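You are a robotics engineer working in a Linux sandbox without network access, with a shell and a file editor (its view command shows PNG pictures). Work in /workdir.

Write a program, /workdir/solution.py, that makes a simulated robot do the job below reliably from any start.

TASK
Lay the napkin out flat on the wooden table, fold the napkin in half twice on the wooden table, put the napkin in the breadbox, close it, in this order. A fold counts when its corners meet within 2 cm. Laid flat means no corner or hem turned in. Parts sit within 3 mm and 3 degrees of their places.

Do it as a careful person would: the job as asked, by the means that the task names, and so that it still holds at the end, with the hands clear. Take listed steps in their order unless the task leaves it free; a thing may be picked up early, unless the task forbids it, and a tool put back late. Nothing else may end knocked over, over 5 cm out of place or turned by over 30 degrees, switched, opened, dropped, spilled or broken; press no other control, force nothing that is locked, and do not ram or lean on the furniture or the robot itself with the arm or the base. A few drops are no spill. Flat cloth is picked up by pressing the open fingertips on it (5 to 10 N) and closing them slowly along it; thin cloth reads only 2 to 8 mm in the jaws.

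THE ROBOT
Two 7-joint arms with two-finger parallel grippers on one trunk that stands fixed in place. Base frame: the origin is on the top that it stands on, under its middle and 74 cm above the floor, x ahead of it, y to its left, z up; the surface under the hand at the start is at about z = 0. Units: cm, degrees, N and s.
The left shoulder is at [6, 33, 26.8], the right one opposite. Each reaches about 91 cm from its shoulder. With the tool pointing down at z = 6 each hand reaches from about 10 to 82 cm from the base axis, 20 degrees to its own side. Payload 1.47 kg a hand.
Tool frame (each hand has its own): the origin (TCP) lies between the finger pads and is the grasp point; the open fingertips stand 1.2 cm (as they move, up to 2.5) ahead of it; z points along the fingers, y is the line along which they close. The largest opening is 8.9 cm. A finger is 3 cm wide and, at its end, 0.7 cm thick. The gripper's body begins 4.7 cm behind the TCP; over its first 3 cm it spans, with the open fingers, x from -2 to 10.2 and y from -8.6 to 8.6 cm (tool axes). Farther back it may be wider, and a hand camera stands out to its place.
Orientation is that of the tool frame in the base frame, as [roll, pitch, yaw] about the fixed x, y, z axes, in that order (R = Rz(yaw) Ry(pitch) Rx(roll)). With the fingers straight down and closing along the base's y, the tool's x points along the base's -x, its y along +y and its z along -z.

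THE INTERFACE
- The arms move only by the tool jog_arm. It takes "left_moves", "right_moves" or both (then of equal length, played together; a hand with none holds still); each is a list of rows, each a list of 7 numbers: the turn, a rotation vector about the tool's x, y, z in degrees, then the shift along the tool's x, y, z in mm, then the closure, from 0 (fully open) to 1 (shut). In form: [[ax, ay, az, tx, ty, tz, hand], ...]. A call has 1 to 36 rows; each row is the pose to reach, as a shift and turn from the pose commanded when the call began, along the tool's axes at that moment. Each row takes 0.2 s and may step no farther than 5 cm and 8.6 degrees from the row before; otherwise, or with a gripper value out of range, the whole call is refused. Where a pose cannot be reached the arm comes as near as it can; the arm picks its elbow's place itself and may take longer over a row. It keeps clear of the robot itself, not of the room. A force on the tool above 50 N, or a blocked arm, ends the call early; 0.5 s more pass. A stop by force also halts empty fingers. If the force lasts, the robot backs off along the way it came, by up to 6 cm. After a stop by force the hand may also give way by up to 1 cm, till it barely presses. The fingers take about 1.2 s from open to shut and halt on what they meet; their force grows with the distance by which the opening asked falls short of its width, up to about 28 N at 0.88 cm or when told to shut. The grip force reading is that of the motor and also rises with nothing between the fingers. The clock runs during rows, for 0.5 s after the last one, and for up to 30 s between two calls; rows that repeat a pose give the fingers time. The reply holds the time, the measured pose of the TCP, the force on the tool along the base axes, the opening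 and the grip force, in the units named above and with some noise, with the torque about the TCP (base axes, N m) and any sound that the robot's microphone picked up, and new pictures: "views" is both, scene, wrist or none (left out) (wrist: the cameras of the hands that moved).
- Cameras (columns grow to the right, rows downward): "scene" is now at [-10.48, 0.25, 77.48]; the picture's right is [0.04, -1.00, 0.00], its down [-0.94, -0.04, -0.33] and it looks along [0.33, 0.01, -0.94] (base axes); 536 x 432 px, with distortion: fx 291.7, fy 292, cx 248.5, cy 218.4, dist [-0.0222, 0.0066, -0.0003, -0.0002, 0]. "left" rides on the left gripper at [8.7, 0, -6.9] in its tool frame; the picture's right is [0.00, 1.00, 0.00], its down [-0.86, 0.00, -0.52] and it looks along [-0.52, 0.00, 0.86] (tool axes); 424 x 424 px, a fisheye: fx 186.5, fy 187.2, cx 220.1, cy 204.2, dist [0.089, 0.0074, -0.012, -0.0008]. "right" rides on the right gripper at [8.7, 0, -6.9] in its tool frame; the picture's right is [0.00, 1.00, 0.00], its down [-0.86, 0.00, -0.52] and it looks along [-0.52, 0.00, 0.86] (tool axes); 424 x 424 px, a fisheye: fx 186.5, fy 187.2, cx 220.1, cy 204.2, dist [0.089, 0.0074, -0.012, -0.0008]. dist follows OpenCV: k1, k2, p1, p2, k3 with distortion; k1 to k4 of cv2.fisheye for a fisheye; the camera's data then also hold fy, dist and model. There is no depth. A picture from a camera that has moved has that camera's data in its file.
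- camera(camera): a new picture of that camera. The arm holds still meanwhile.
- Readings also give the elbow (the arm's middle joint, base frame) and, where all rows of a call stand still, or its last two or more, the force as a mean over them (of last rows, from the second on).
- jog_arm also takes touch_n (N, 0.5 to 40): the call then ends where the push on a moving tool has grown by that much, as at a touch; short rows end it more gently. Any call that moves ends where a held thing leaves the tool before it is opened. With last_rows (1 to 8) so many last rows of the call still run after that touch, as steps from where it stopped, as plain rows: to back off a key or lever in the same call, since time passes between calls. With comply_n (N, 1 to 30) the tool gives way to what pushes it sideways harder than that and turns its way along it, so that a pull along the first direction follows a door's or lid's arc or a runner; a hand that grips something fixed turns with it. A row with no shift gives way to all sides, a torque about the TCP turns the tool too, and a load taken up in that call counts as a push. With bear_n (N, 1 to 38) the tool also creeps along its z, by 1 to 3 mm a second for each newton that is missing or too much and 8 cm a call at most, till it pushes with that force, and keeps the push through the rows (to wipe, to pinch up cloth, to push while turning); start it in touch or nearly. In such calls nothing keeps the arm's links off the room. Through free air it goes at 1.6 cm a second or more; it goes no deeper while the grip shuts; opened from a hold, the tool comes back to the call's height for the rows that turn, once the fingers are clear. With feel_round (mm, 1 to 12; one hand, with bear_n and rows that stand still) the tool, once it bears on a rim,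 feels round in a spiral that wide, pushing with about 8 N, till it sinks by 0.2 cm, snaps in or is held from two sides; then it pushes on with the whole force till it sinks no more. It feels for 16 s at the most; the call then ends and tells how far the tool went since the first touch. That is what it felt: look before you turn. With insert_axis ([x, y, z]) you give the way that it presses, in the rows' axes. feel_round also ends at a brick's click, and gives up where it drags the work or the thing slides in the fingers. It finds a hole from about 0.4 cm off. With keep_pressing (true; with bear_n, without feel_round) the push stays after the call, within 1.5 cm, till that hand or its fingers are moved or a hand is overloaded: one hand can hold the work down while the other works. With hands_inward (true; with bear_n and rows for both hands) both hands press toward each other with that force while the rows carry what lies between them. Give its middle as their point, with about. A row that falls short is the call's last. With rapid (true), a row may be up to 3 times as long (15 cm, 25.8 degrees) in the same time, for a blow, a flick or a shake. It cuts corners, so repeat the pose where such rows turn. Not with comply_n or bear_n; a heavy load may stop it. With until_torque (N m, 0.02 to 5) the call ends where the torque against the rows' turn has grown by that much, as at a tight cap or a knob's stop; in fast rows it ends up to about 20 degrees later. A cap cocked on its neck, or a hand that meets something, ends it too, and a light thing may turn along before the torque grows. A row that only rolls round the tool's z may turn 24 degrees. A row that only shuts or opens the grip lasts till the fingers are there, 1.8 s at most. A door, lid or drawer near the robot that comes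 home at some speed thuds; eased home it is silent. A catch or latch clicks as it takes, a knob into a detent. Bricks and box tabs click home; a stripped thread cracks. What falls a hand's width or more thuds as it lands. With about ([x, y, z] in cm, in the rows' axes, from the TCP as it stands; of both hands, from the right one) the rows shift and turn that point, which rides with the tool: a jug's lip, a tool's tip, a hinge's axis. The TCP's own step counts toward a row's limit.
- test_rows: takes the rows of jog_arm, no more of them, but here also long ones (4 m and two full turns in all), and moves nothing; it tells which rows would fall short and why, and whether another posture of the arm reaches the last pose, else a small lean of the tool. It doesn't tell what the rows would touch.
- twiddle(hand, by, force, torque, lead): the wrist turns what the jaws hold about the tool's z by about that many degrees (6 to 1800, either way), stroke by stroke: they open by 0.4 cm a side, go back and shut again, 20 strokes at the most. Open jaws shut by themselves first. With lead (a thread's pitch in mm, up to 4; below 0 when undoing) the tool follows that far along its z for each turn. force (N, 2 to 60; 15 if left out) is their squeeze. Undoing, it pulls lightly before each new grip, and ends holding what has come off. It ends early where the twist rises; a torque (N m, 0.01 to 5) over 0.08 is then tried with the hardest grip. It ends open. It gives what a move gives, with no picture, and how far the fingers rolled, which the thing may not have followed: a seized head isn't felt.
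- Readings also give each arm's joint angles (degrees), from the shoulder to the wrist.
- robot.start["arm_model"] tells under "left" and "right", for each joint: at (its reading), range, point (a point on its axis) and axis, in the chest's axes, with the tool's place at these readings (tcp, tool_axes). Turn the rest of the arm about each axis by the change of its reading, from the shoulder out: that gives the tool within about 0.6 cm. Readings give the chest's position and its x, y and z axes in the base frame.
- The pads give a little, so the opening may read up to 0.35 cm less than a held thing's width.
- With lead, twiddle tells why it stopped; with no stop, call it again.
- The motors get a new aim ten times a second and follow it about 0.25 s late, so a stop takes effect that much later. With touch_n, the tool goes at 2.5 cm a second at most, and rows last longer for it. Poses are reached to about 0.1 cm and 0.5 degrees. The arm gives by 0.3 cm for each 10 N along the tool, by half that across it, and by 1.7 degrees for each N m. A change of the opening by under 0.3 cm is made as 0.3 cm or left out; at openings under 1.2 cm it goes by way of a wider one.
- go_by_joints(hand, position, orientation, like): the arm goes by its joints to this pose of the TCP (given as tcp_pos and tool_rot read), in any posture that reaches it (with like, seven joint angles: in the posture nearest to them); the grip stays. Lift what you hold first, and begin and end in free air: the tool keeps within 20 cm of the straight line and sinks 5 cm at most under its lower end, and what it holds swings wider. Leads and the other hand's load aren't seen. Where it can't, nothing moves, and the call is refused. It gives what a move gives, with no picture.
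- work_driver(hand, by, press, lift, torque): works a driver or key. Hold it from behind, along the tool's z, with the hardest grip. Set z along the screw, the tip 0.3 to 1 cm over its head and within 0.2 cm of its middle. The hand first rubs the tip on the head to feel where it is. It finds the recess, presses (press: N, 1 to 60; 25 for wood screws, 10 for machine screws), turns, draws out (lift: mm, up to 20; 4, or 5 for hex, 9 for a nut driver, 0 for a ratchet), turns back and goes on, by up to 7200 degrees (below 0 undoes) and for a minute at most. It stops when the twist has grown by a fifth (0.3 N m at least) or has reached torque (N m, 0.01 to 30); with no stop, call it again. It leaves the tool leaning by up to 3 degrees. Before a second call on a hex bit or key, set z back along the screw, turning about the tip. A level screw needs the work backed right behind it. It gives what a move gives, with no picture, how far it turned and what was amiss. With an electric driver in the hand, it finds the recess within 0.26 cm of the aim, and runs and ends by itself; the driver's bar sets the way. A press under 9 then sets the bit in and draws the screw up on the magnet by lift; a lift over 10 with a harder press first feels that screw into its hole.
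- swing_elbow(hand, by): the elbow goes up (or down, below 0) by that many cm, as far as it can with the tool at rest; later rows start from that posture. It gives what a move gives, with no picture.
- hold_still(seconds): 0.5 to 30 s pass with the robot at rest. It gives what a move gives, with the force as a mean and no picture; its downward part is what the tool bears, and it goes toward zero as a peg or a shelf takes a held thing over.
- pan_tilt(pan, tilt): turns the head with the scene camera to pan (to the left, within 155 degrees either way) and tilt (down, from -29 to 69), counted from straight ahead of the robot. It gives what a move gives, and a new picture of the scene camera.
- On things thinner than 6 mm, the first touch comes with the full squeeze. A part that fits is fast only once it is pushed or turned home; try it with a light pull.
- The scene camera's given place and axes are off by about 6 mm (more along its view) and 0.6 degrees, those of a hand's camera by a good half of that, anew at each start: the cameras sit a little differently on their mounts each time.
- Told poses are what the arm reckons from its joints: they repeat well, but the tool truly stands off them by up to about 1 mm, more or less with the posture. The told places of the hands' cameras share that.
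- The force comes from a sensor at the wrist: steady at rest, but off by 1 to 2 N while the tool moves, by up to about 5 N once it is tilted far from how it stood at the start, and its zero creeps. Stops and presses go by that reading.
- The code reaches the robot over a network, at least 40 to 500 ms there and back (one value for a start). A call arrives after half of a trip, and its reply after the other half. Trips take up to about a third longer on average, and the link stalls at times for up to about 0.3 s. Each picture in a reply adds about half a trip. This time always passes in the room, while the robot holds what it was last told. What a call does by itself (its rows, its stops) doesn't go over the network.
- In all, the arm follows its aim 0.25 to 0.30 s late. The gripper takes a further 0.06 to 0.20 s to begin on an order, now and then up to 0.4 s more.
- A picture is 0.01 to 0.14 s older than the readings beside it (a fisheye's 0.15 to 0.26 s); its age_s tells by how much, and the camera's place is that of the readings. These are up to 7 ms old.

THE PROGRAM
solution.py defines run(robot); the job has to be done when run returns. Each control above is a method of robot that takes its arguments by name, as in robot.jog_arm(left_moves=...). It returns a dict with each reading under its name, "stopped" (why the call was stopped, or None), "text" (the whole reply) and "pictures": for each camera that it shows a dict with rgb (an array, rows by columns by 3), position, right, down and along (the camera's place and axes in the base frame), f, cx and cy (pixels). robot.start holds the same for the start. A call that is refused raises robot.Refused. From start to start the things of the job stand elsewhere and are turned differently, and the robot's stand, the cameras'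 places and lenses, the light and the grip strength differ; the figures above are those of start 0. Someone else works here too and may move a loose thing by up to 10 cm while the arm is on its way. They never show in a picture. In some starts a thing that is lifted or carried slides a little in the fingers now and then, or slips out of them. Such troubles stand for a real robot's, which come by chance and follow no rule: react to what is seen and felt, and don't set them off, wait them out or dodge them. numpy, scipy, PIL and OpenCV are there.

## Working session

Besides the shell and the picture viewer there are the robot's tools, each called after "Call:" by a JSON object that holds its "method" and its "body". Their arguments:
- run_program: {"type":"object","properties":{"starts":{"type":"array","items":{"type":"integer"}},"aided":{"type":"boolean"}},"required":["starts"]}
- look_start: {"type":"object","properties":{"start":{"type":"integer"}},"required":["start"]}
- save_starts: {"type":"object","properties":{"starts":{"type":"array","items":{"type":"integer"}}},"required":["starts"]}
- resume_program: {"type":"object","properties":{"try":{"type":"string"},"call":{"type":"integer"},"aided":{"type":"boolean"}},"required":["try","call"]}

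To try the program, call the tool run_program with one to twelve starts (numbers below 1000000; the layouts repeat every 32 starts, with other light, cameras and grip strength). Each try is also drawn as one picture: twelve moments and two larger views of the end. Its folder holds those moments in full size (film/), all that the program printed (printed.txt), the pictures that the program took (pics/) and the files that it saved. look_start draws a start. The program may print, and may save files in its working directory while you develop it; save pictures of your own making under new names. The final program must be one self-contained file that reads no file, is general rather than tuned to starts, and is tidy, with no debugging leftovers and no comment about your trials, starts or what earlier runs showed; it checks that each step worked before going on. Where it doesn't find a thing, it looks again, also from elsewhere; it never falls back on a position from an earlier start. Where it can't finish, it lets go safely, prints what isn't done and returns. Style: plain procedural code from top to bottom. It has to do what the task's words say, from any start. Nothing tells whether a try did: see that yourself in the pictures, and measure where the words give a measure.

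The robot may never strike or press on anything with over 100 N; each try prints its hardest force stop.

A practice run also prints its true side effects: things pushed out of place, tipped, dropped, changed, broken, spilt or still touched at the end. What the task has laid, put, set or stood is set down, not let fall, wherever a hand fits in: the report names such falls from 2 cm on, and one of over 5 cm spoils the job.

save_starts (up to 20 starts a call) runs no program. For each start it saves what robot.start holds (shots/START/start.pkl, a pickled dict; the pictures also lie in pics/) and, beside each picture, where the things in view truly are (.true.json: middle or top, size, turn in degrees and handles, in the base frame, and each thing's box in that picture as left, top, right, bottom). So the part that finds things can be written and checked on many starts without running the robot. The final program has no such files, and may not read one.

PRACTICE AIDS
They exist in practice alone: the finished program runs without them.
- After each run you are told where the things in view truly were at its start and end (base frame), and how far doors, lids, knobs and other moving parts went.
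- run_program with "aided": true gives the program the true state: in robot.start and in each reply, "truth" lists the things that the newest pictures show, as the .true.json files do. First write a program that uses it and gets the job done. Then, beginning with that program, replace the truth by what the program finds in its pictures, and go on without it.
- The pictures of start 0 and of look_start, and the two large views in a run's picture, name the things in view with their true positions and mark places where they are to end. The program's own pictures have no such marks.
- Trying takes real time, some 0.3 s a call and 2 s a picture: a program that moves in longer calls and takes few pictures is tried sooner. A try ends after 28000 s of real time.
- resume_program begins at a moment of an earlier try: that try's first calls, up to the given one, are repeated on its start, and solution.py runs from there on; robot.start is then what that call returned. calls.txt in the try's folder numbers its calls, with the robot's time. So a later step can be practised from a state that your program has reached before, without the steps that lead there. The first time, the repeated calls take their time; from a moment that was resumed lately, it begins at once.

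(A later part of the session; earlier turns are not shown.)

View /workdir/pics/a.png

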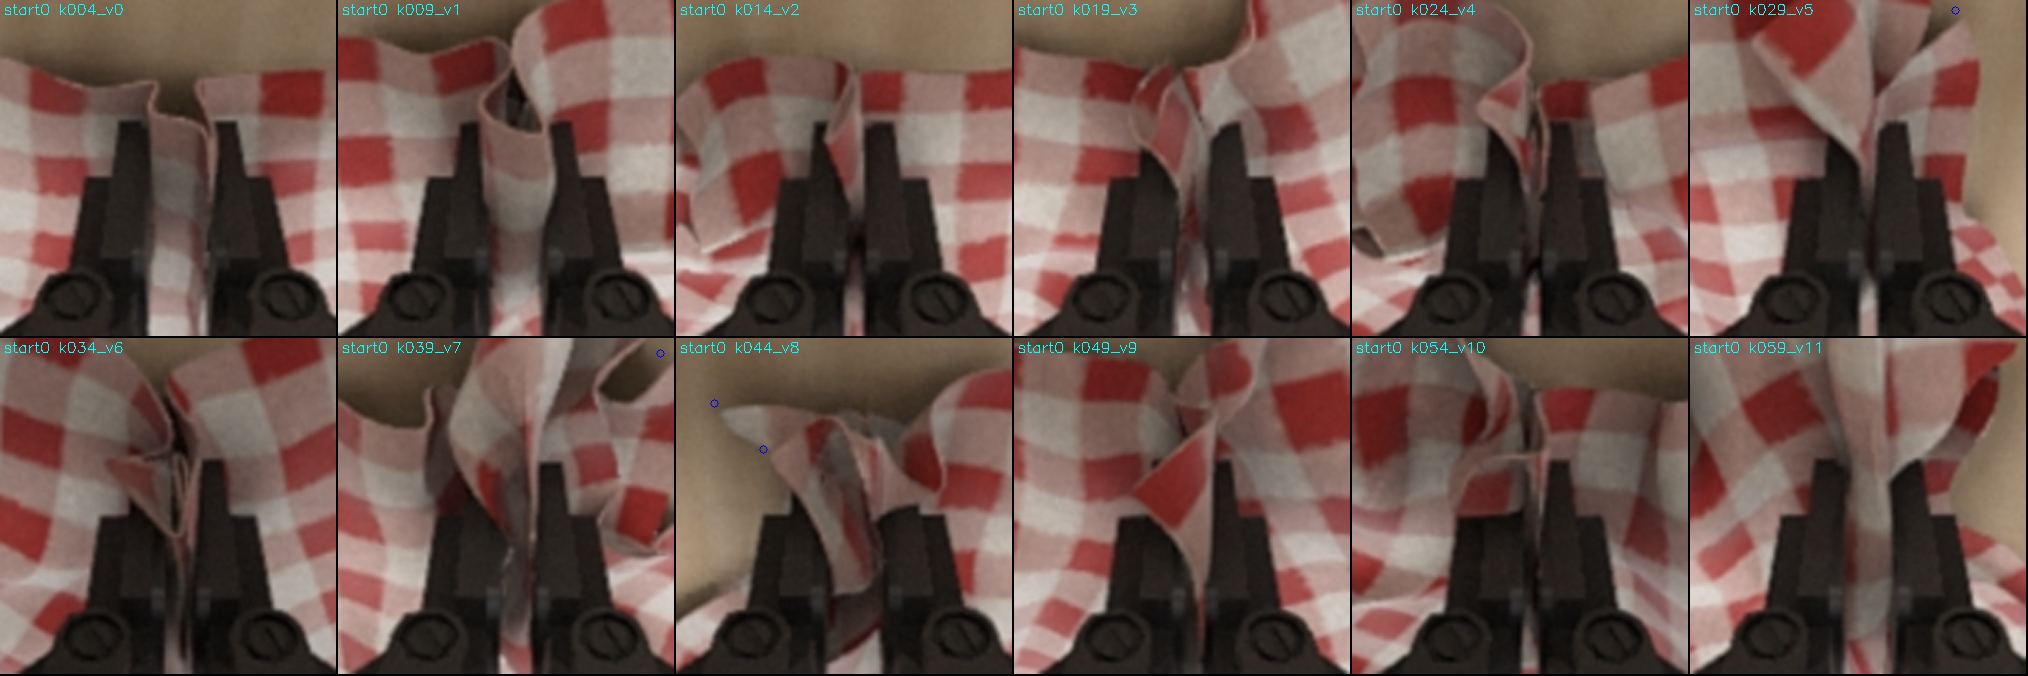

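```bash
cd /workdir/dev && ls -la && cat base.py && cat vis.py
```

```text
total 196
drwxr-xr-x 2 agent agent  4096 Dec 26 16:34 .
drwxr-xr-x 7 agent agent  4096 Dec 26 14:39 ..
-rw-r--r-- 1 agent agent  7394 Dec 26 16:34 base.py
-rw-r--r-- 1 agent agent  6546 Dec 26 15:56 base_v1.py
-rw-r--r-- 1 agent agent   145 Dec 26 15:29 build.sh
-rw-r--r-- 1 agent agent  1124 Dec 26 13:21 e1.py
-rw-r--r-- 1 agent agent  2536 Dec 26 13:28 e2.py
-rw-r--r-- 1 agent agent  4614 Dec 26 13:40 e3.py
-rw-r--r-- 1 agent agent  1546 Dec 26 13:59 e4.py
-rw-r--r-- 1 agent agent  2904 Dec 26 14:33 e5.py
-rw-r--r-- 1 agent agent  2446 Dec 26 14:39 e6.py
-rw-r--r-- 1 agent agent  4870 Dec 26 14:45 e7.py
-rw-r--r-- 1 agent agent  6298 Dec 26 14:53 e8.py
-rw-r--r-- 1 agent agent  1991 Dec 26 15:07 e9.py
-rw-r--r-- 1 agent agent   953 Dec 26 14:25 hems.py
-rw-r--r-- 1 agent agent 26903 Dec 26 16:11 main.py
-rw-r--r-- 1 agent agent 24563 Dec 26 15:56 main_v1.py
-rw-r--r-- 1 agent agent  3403 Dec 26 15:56 mock.py
-rw-r--r-- 1 agent agent   712 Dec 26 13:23 mont.py
-rw-r--r-- 1 agent agent   335 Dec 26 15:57 r1.py
-rw-r--r-- 1 agent agent  1945 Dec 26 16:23 r2.py
-rw-r--r-- 1 agent agent   755 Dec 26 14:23 raw.py
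-rw-r--r-- 1 agent agent   869 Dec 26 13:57 stages.py
-rw-r--r-- 1 agent agent  1273 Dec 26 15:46 stg.py
-rw-r--r-- 1 agent agent  2262 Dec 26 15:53 t_sq.py
-rw-r--r-- 1 agent agent  1642 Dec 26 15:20 tools.py
-rw-r--r-- 1 agent agent  7287 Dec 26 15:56 vbox.py
-rw-r--r-- 1 agent agent  7551 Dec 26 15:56 vbox_v1.py
-rw-r--r-- 1 agent agent  7461 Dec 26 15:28 vis.py
-rw-r--r-- 1 agent agent  3679 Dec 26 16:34 x.py
import time
import numpy as np
import cv2
from scipy.spatial.transform import Rotation as Rot

S = {}
np.set_printoptions(suppress=True, linewidth=200)


def log(*a):
    with open("log.txt", "a") as f:
        print(*a, file=f)

HANDS = ("left", "right")
BASE = {"left": np.array([6.0, 33.0]), "right": np.array([6.0, -33.0])}


def unit(deg):
    return np.array([np.cos(np.radians(deg)), np.sin(np.radians(deg))])


def angle(v):
    return float(np.degrees(np.arctan2(v[1], v[0])))


def wrap(a, period=360.0):
    return (a + period / 2) % period - period / 2


def rotation(pose):
    """pose = [x, y, z, cam, tx, ty]: cam is the bearing of the hand's camera from the fingers, (tx, ty) the lean of the hand's top in degrees."""
    lean = Rot.from_rotvec([-pose[5], pose[4], 0.0], degrees=True)
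    return (lean * Rot.from_euler("z", pose[3], degrees=True)).as_matrix() @ np.diag([1.0, -1.0, -1.0])


def P(xy, z, cam, lean=(0.0, 0.0)):
    return np.array([xy[0], xy[1], z, cam, lean[0], lean[1]], float)


def twist(h, xy, cam):
    return wrap(cam - angle(np.asarray(xy[:2]) - BASE[h]))


def note(r):
    S["n"] = S.get("n", -1) + 1
    if "time_s" in r:
        S["last"] = r
    for h in HANDS:
        if h + "_tcp_pos" in r:
            p = np.array(r[h + "_tcp_pos"], float)
            R = Rot.from_euler("xyz", r[h + "_tool_rot"], degrees=True).as_matrix()
            up = -R[:, 2]
            lean = up[:2] / (np.linalg.norm(up[:2]) + 1e-9) * np.degrees(np.arccos(np.clip(up[2], -1, 1)))
            cam = angle(Rot.from_rotvec([lean[1], -lean[0], 0.0], degrees=True).apply(R[:, 0]))
            tw = twist(h, p, cam)
            roll = r[h + "_joint angles"][6] * (1 if h == "left" else -1)
            S[h] = P(p, p[2], angle(p[:2] - BASE[h]) + roll + wrap(tw - roll), lean)
    if "truth" in r:
        tr = r["truth"]
        for t in (tr["things"] if isinstance(tr, dict) else tr):
            S.setdefault("truth", {})[t["name"]] = t
    return r


def begin(robot):
    S["robot"] = robot
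    note(robot.start)
    S["grip"] = {h: float(np.clip(1 - robot.start[h + "_grip_width"] / 8.9, 0, 1)) if robot.start[h + "_grip_force"] < 10 else 1.0 for h in HANDS}


def rows_for(h, poses, grips):
    p0, R0 = S[h][:3], rotation(S[h])
    return [[*map(float, Rot.from_matrix(R0.T @ rotation(q)).as_rotvec(degrees=True)), *map(float, R0.T @ (q[:3] - p0) * 10), float(g)] for q, g in zip(poses, grips)]


def play(paths, grips=None, views="none", **kw):
    n = len(next(iter(paths.values())))
    grips = grips or {}
    for i in range(0, n, 36):
        args = {}
        for h, poses in paths.items():
            g = np.broadcast_to(grips.get(h, S["grip"][h]), n)[i:i + 36]
            args[h + "_moves"] = rows_for(h, poses[i:i + 36], g)
            S["grip"][h] = float(g[-1])
        r = note(S["robot"].jog_arm(**args, views=views if i + 36 >= n else "none", **kw))
        if r["stopped"]:
            if "touch_n" not in kw:
                log("   STOPPED:", r["stopped"], *((h, S[h].round(0), r[h + "_elbow"], r[h + "_joint angles"]) for h in paths))
            break
    for h in paths:
        e = np.linalg.norm(S[h][:3] - paths[h][-1][:3])
        if e > 0.6 and not r["stopped"] and "bear_n" not in kw:
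            log("   SHORT", h, e, paths[h][-1].round(1), S[h].round(1), [l for l in r["text"].split("\n") if not l.startswith(("left_", "right_", "chest", "head", "time"))])
    return r


def between(h, a, b, t, curved):
    q = a + (b - a) * t
    if curved:
        u, v = a[:2] - BASE[h], b[:2] - BASE[h]
        q[:2] = BASE[h] + unit(angle(u) * (1 - t) + angle(v) * t) * (np.linalg.norm(u) * (1 - t) + np.linalg.norm(v) * t)
    return q


def route(goals, step=4.0, turn=7.5, curved=False):
    goals = {h: (g if isinstance(g, list) else [g]) for h, g in goals.items()}
    cur = {h: S[h] for h in goals}
    paths = {h: [] for h in goals}
    for k in range(max(len(g) for g in goals.values())):
        nxt = {h: g[min(k, len(g) - 1)].copy() for h, g in goals.items()}
        n = 1
        for h, q in nxt.items():
            q[3] = angle(q[:2] - BASE[h]) + twist(h, q, q[3])
            d = 10 * np.diff([between(h, cur[h], q, t, curved) for t in np.linspace(0, 1, 11)], axis=0)
            n = max(n, int(np.ceil(max(np.linalg.norm(d[:, :3], axis=1).max() / step, np.linalg.norm(d[0, 3:]) / turn))))
        for h in goals:
            paths[h] += [between(h, cur[h], nxt[h], t, curved) for t in np.arange(1, n + 1) / n]
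        cur = nxt
    return paths


def move(goals, step=4.0, turn=7.5, curved=False, **kw):
    return play(route(goals, step, turn, curved), **kw)


def shifted(h, dx=0.0, dy=0.0, dz=0.0):
    return S[h] + [dx, dy, dz, 0, 0, 0]


def closure(width):
    return float(np.clip(1 - width / 8.9, 0, 1))


def show(tag, *hands):
    r = S["last"]
    log(f"[{tag}] call={S['n']} t={r.get('time_s')} real={time.time() - S.setdefault('t0', time.time()):.0f}")
    for h in hands:
        log("    ", h, S[h].round(1), *(f"{k}={r.get(h + '_' + k)}" for k in ("force", "grip_width", "joint angles")))


def nap():
    t = S.get("truth", {}).get("napkin")
    if t:
        k = np.array(t["own_corners"])
        d = np.linalg.norm(k[:, None] - k, axis=2)[np.triu_indices(4, 1)]
        log("     napkin", t["own_corners"], t["lies_open"], t["top_z"], "apart", np.sort(d).round(1))
    return t


def lid_truth():
    for name in ("breadbox", "breadbox lid"):
        t = S.get("truth", {}).get(name)
        if t:
            log("     true", name, t.get("centre"), t.get("yaw"), t.get("tilt"), t.get("foot_top_z"))


def snap(cam, tag="pic"):
    pic = note(S["robot"].camera(camera=cam))["pictures"][cam]
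    keep(pic, tag)
    return pic


def keep(pic, tag):
    import pickle
    pickle.dump({"pic": pic, "truth": S.get("truth"), "hands": {h: S[h] for h in HANDS}, "S": {k: S[k] for k in ("mount", "box", "lid", "edge") if k in S}}, open(f"k{S['n']:03d}_{tag}.pkl", "wb"))


def air(h, xy, z, cam):
    """A pose that leans toward the arm's base as far as its reach needs."""
    out = np.asarray(xy[:2], float) - BASE[h]
    r = np.linalg.norm(out)
    for t in range(0, 85):
        c, s = unit(t)
        if np.hypot(r - 24.7 * s - 7.6 * c, z + 24.7 * c - 7.6 * s - 26.8) < 61:
            break
    return P(xy, z, cam, -out / r * t)


def posture(h, pose):
    """Joint angles near the pose with the elbow straight up."""
    out = pose[:2] - BASE[h]
    r = np.linalg.norm(out)
    t = -pose[4:] @ out / r
    c, s = unit(t)
    wr, wz = r - 24.7 * s - 7.6 * c, pose[2] + 24.7 * c - 7.6 * s - 26.8
    d = np.clip(np.hypot(wr, wz), 14, 64.5)
    j4 = 202.9 - np.degrees(np.arccos((29.8**2 + 35.1**2 - d * d) / (2 * 29.8 * 35.1)))
    j2 = np.degrees(np.arctan2(wr, wz) - np.arccos((29.8**2 + d * d - 35.1**2) / (2 * 29.8 * d))) - 10.2
    side = -1 if h == "left" else 1
    return [float(a) for a in (side * angle(out), j2, 0, j4, 0, 180 - j4 - j2 + t, -side * twist(h, pose, pose[3]))]


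def swing(h, pose):
    try:
        r = note(S["robot"].go_by_joints(hand=h, position=[float(a) for a in pose[:3]], orientation=[float(a) for a in Rot.from_matrix(rotation(pose)).as_euler("xyz", degrees=True)], like=posture(h, pose)))
        if r["stopped"]:
            log("   swing stopped", r["stopped"])
    except S["robot"].Refused as e:
        log("   swing refused", h, pose.round(1), e)
        move({h: pose})
RES = 0.2
X0, X1, Y0, Y1 = -24.0, 72.0, -50.0, 100.0
GX, GY = np.meshgrid(np.arange(X1, X0, -RES), np.arange(Y1, Y0, -RES), indexing="ij")


def project(pic, pts):
    d = np.asarray(pts, float) - pic["position"]
    x, y, z = d @ pic["right"], d @ pic["down"], d @ pic["along"]
    k = pic["dist"]
    if pic["model"] == "fisheye":
        r = np.hypot(x, y) + 1e-9
        th = np.arctan2(r, z)
        s = th * (1 + k[0] * th**2 + k[1] * th**4 + k[2] * th**6 + k[3] * th**8) / r
        a, b, ok = x * s, y * s, th < 1.06
    else:
        zz = np.maximum(z, 1e-3)
        x, y = x / zz, y / zz
        r2 = np.minimum(x * x + y * y, 4.0)
        s = 1 + k[0] * r2 + k[1] * r2**2 + k[4] * r2**3
        a = x * s + 2 * k[2] * x * y + k[3] * (r2 + 2 * x * x)
        b = y * s + k[2] * (r2 + 2 * y * y) + 2 * k[3] * x * y
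        ok = z > 1
    u, v = pic["f"] * a + pic["cx"], pic["fy"] * b + pic["cy"]
    h, w = pic["rgb"].shape[:2]
    return u, v, ok & (u > 1) & (u < w - 2) & (v > 1) & (v < h - 2)


def to_xy(cols_rows):
    p = np.asarray(cols_rows, float)
    return np.stack([X1 - p[..., 1] * RES, Y1 - p[..., 0] * RES], -1)


def to_px(xy):
    p = np.asarray(xy, float)
    return np.stack([(Y1 - p[..., 1]) / RES, (X1 - p[..., 0]) / RES], -1)


def sample(img, xy):
    p = to_px(xy).astype(np.float32)
    q = p.reshape(-1, 1, 2) if p.ndim != 3 else p
    return cv2.remap(img.astype(np.float32), q[..., 0], q[..., 1], cv2.INTER_LINEAR).reshape(p.shape[:-1])


def disc(cm):
    n = 2 * int(round(cm / RES)) + 1
    return cv2.getStructuringElement(cv2.MORPH_ELLIPSE, (n, n))


def own_hand(pic):
    """Pixels of a hand camera that show its own fingers or housing."""
    g = cv2.GaussianBlur(pic["rgb"].max(2).astype(np.float32), (0, 0), 0.8)
    hide = np.zeros(g.shape, np.uint8)
    if pic["model"] == "fisheye":
        hide[215:] = g[215:] < 0.36 * np.percentile(g[40:300, 100:330], 70)
        hide = cv2.dilate(cv2.morphologyEx(hide, cv2.MORPH_OPEN, np.ones((5, 5), np.uint8)), np.ones((5, 5), np.uint8))
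        hide[322:] = 1
    return hide


def top_view(pic, z=0.15):
    u, v, ok = project(pic, np.stack([GX, GY, np.full_like(GX, z)], -1))
    u, v = u.astype(np.float32), v.astype(np.float32)
    ok &= cv2.remap(own_hand(pic), u, v, cv2.INTER_NEAREST) == 0
    src = pic["rgb"].astype(np.float32)
    rgb = cv2.GaussianBlur(cv2.remap(cv2.GaussianBlur(src, (0, 0), 0.5), u, v, cv2.INTER_LINEAR), (0, 0), 0.7)
    log = np.log(rgb + 2)
    red, yellow = log[..., 0] - log[..., 1], log[..., 1] - log[..., 2]
    on = ok & (GX > -10) & (GX < 52) & (GY > -45) & (GY < 80)
    bright = on & (log[..., 1] > np.percentile(log[..., 1][on], 30))
    wood = bright & (yellow > np.percentile(yellow[bright], 80) - 0.1)
    wood &= red < np.percentile(red[wood], 30) + 0.06
    return {"rgb": rgb, "ok": ok, "red": red - np.median(red[wood]), "yellow": yellow - np.median(yellow[wood]), "light": log[..., 1] - np.median(log[..., 1][wood]), "eye": np.array(pic["position"])}


def cloth_mask(view):
    checks = (view["ok"] & (view["red"] > 0.36) & (view["yellow"] < -0.1 + 0.15 * view["red"])).astype(np.uint8)
    checks = cv2.morphologyEx(checks, cv2.MORPH_OPEN, np.ones((2, 2), np.uint8))
    if checks.sum() < 30:
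        return np.zeros_like(checks)
    near = cv2.dilate(checks, disc(3.0)) > 0
    inner = (cv2.dilate(checks, disc(1.0)) > 0) & (cv2.erode(near.astype(np.uint8), disc(3.0)) > 0) | (checks > 0)
    cloth = np.median(view["yellow"][inner])
    wood = (view["ok"] & ~near & (view["yellow"] > cloth + 0.06) & (view["red"] < 0.09)).astype(np.float32)
    level = (cloth + (cv2.GaussianBlur(view["yellow"] * wood, (0, 0), 12)) / (cv2.GaussianBlur(wood, (0, 0), 12) + 1e-3)) / 2
    mask = (view["ok"] & near & ((view["yellow"] < level) | (checks > 0))).astype(np.uint8)
    mask = cv2.morphologyEx(cv2.morphologyEx(mask, cv2.MORPH_CLOSE, disc(0.4)), cv2.MORPH_OPEN, np.ones((3, 3), np.uint8))
    n, labels = cv2.connectedComponents(mask)
    best = np.argmax(np.bincount(labels[checks > 0], minlength=n)[1:]) + 1
    rim = max(cv2.findContours((labels == best).astype(np.uint8), cv2.RETR_EXTERNAL, cv2.CHAIN_APPROX_NONE)[0], key=len)
    return cv2.drawContours(np.zeros_like(mask), [rim], 0, 1, -1)


def outline(mask):
    """The mask's rim as points 0.2 cm apart, counterclockwise seen from above."""
    rims = cv2.findContours(mask, cv2.RETR_EXTERNAL, cv2.CHAIN_APPROX_NONE)[0]
    if not rims:
        return np.zeros((0, 2))
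    p = to_xy(max(rims, key=len)[:, 0])
    if np.sum(p[:, 0] * np.roll(p[:, 1], -1) - p[:, 1] * np.roll(p[:, 0], -1)) < 0:
        p = p[::-1]
    p = (p + np.roll(p, 1, 0) + np.roll(p, -1, 0)) / 3
    p = np.vstack([p, p[:1]])
    s = np.r_[0, np.cumsum(np.linalg.norm(np.diff(p, axis=0), axis=1))]
    t = np.arange(0, s[-1], 0.2)
    return np.stack([np.interp(t, s, p[:, 0]), np.interp(t, s, p[:, 1])], -1)


CHECK = 2.8


def weave(view, mask, centres, spread=1.5):
    """Direction (modulo 90 degrees) and strength of the check pattern round each centre."""
    off = np.stack(np.meshgrid(*[np.arange(-3.2, 3.3, 0.4)] * 2), -1).reshape(-1, 2)
    pts = centres[:, None] + off
    w = sample(cv2.erode(mask, disc(0.2)), pts) * np.exp(-(off**2).sum(1) / (2 * spread**2))
    val = np.minimum(sample(view["red"], pts), 0.7)
    total = w.sum(1, keepdims=True) + 1e-6
    val = (val - (val * w).sum(1, keepdims=True) / total) * w / total
    turns = np.arange(0, 180, 3.0)
    amp = np.abs(val @ np.exp(2j * np.pi / CHECK * off @ unit(turns)))
    both = np.sqrt(amp[:, :30] * amp[:, 30:]) + (amp[:, :30] + amp[:, 30:]) / 2
    return turns[both.argmax(1)], both.max(1)


def survey(view, mask):
    """The rim with, for each point, its heading, its bend, and whether it runs along the weave as a hem does."""
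    o = outline(mask)
    ahead, behind = np.roll(o, -6, 0) - o, o - np.roll(o, 6, 0)
    heading = np.degrees(np.arctan2(*(ahead + behind).T[::-1]))
    ahead, behind = np.roll(o, -12, 0) - np.roll(o, -2, 0), np.roll(o, 2, 0) - np.roll(o, 12, 0)
    bend = wrap(np.degrees(np.arctan2(*ahead.T[::-1]) - np.arctan2(*behind.T[::-1])))
    grain, strength = weave(view, mask, o + 1.3 * unit(heading + 90).T)
    seen = sample(cv2.erode(view["ok"].astype(np.uint8), disc(0.6)), o) > 0.5
    skew = wrap(heading - grain, 90)
    return {"rim": o, "heading": heading, "bend": bend, "skew": skew, "strength": strength, "seen": seen, "hem": seen & (np.abs(skew) < 17) & (strength > 0.06)}


def hem_from(sv, i, way):
    """Index of the farthest rim point up to which a hem runs from the corner i."""
    n = len(sv["rim"])
    end, misses = i, 0
    for k in range(6, min(190, n // 2)):
        j = (i + way * k) % n
        if sv["hem"][j]:
            end, misses = j, max(0, misses - 1)
        else:
            misses += 1
        if misses > 11 or (k > 12 and abs(sv["bend"][j]) > 50):
            break
    return end


def tips(sv, least=50):
    """Convex points of the rim, each with the two hems that leave it."""
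    b, o = sv["bend"], sv["rim"]
    found = []
    for i in np.flatnonzero((b > least) & sv["seen"]):
        if b[i] < np.roll(b, 10 - i)[:21].max():
            continue
        ends = [hem_from(sv, i, way) for way in (1, -1)]
        found.append({"i": i, "at": o[i], "bend": b[i], "ends": ends, "runs": [float(np.linalg.norm(o[j] - o[i])) for j in ends],
                      "out": angle(o[i] - (o[(i + 12) % len(o)] + o[i - 12]) / 2)})
    return found
```

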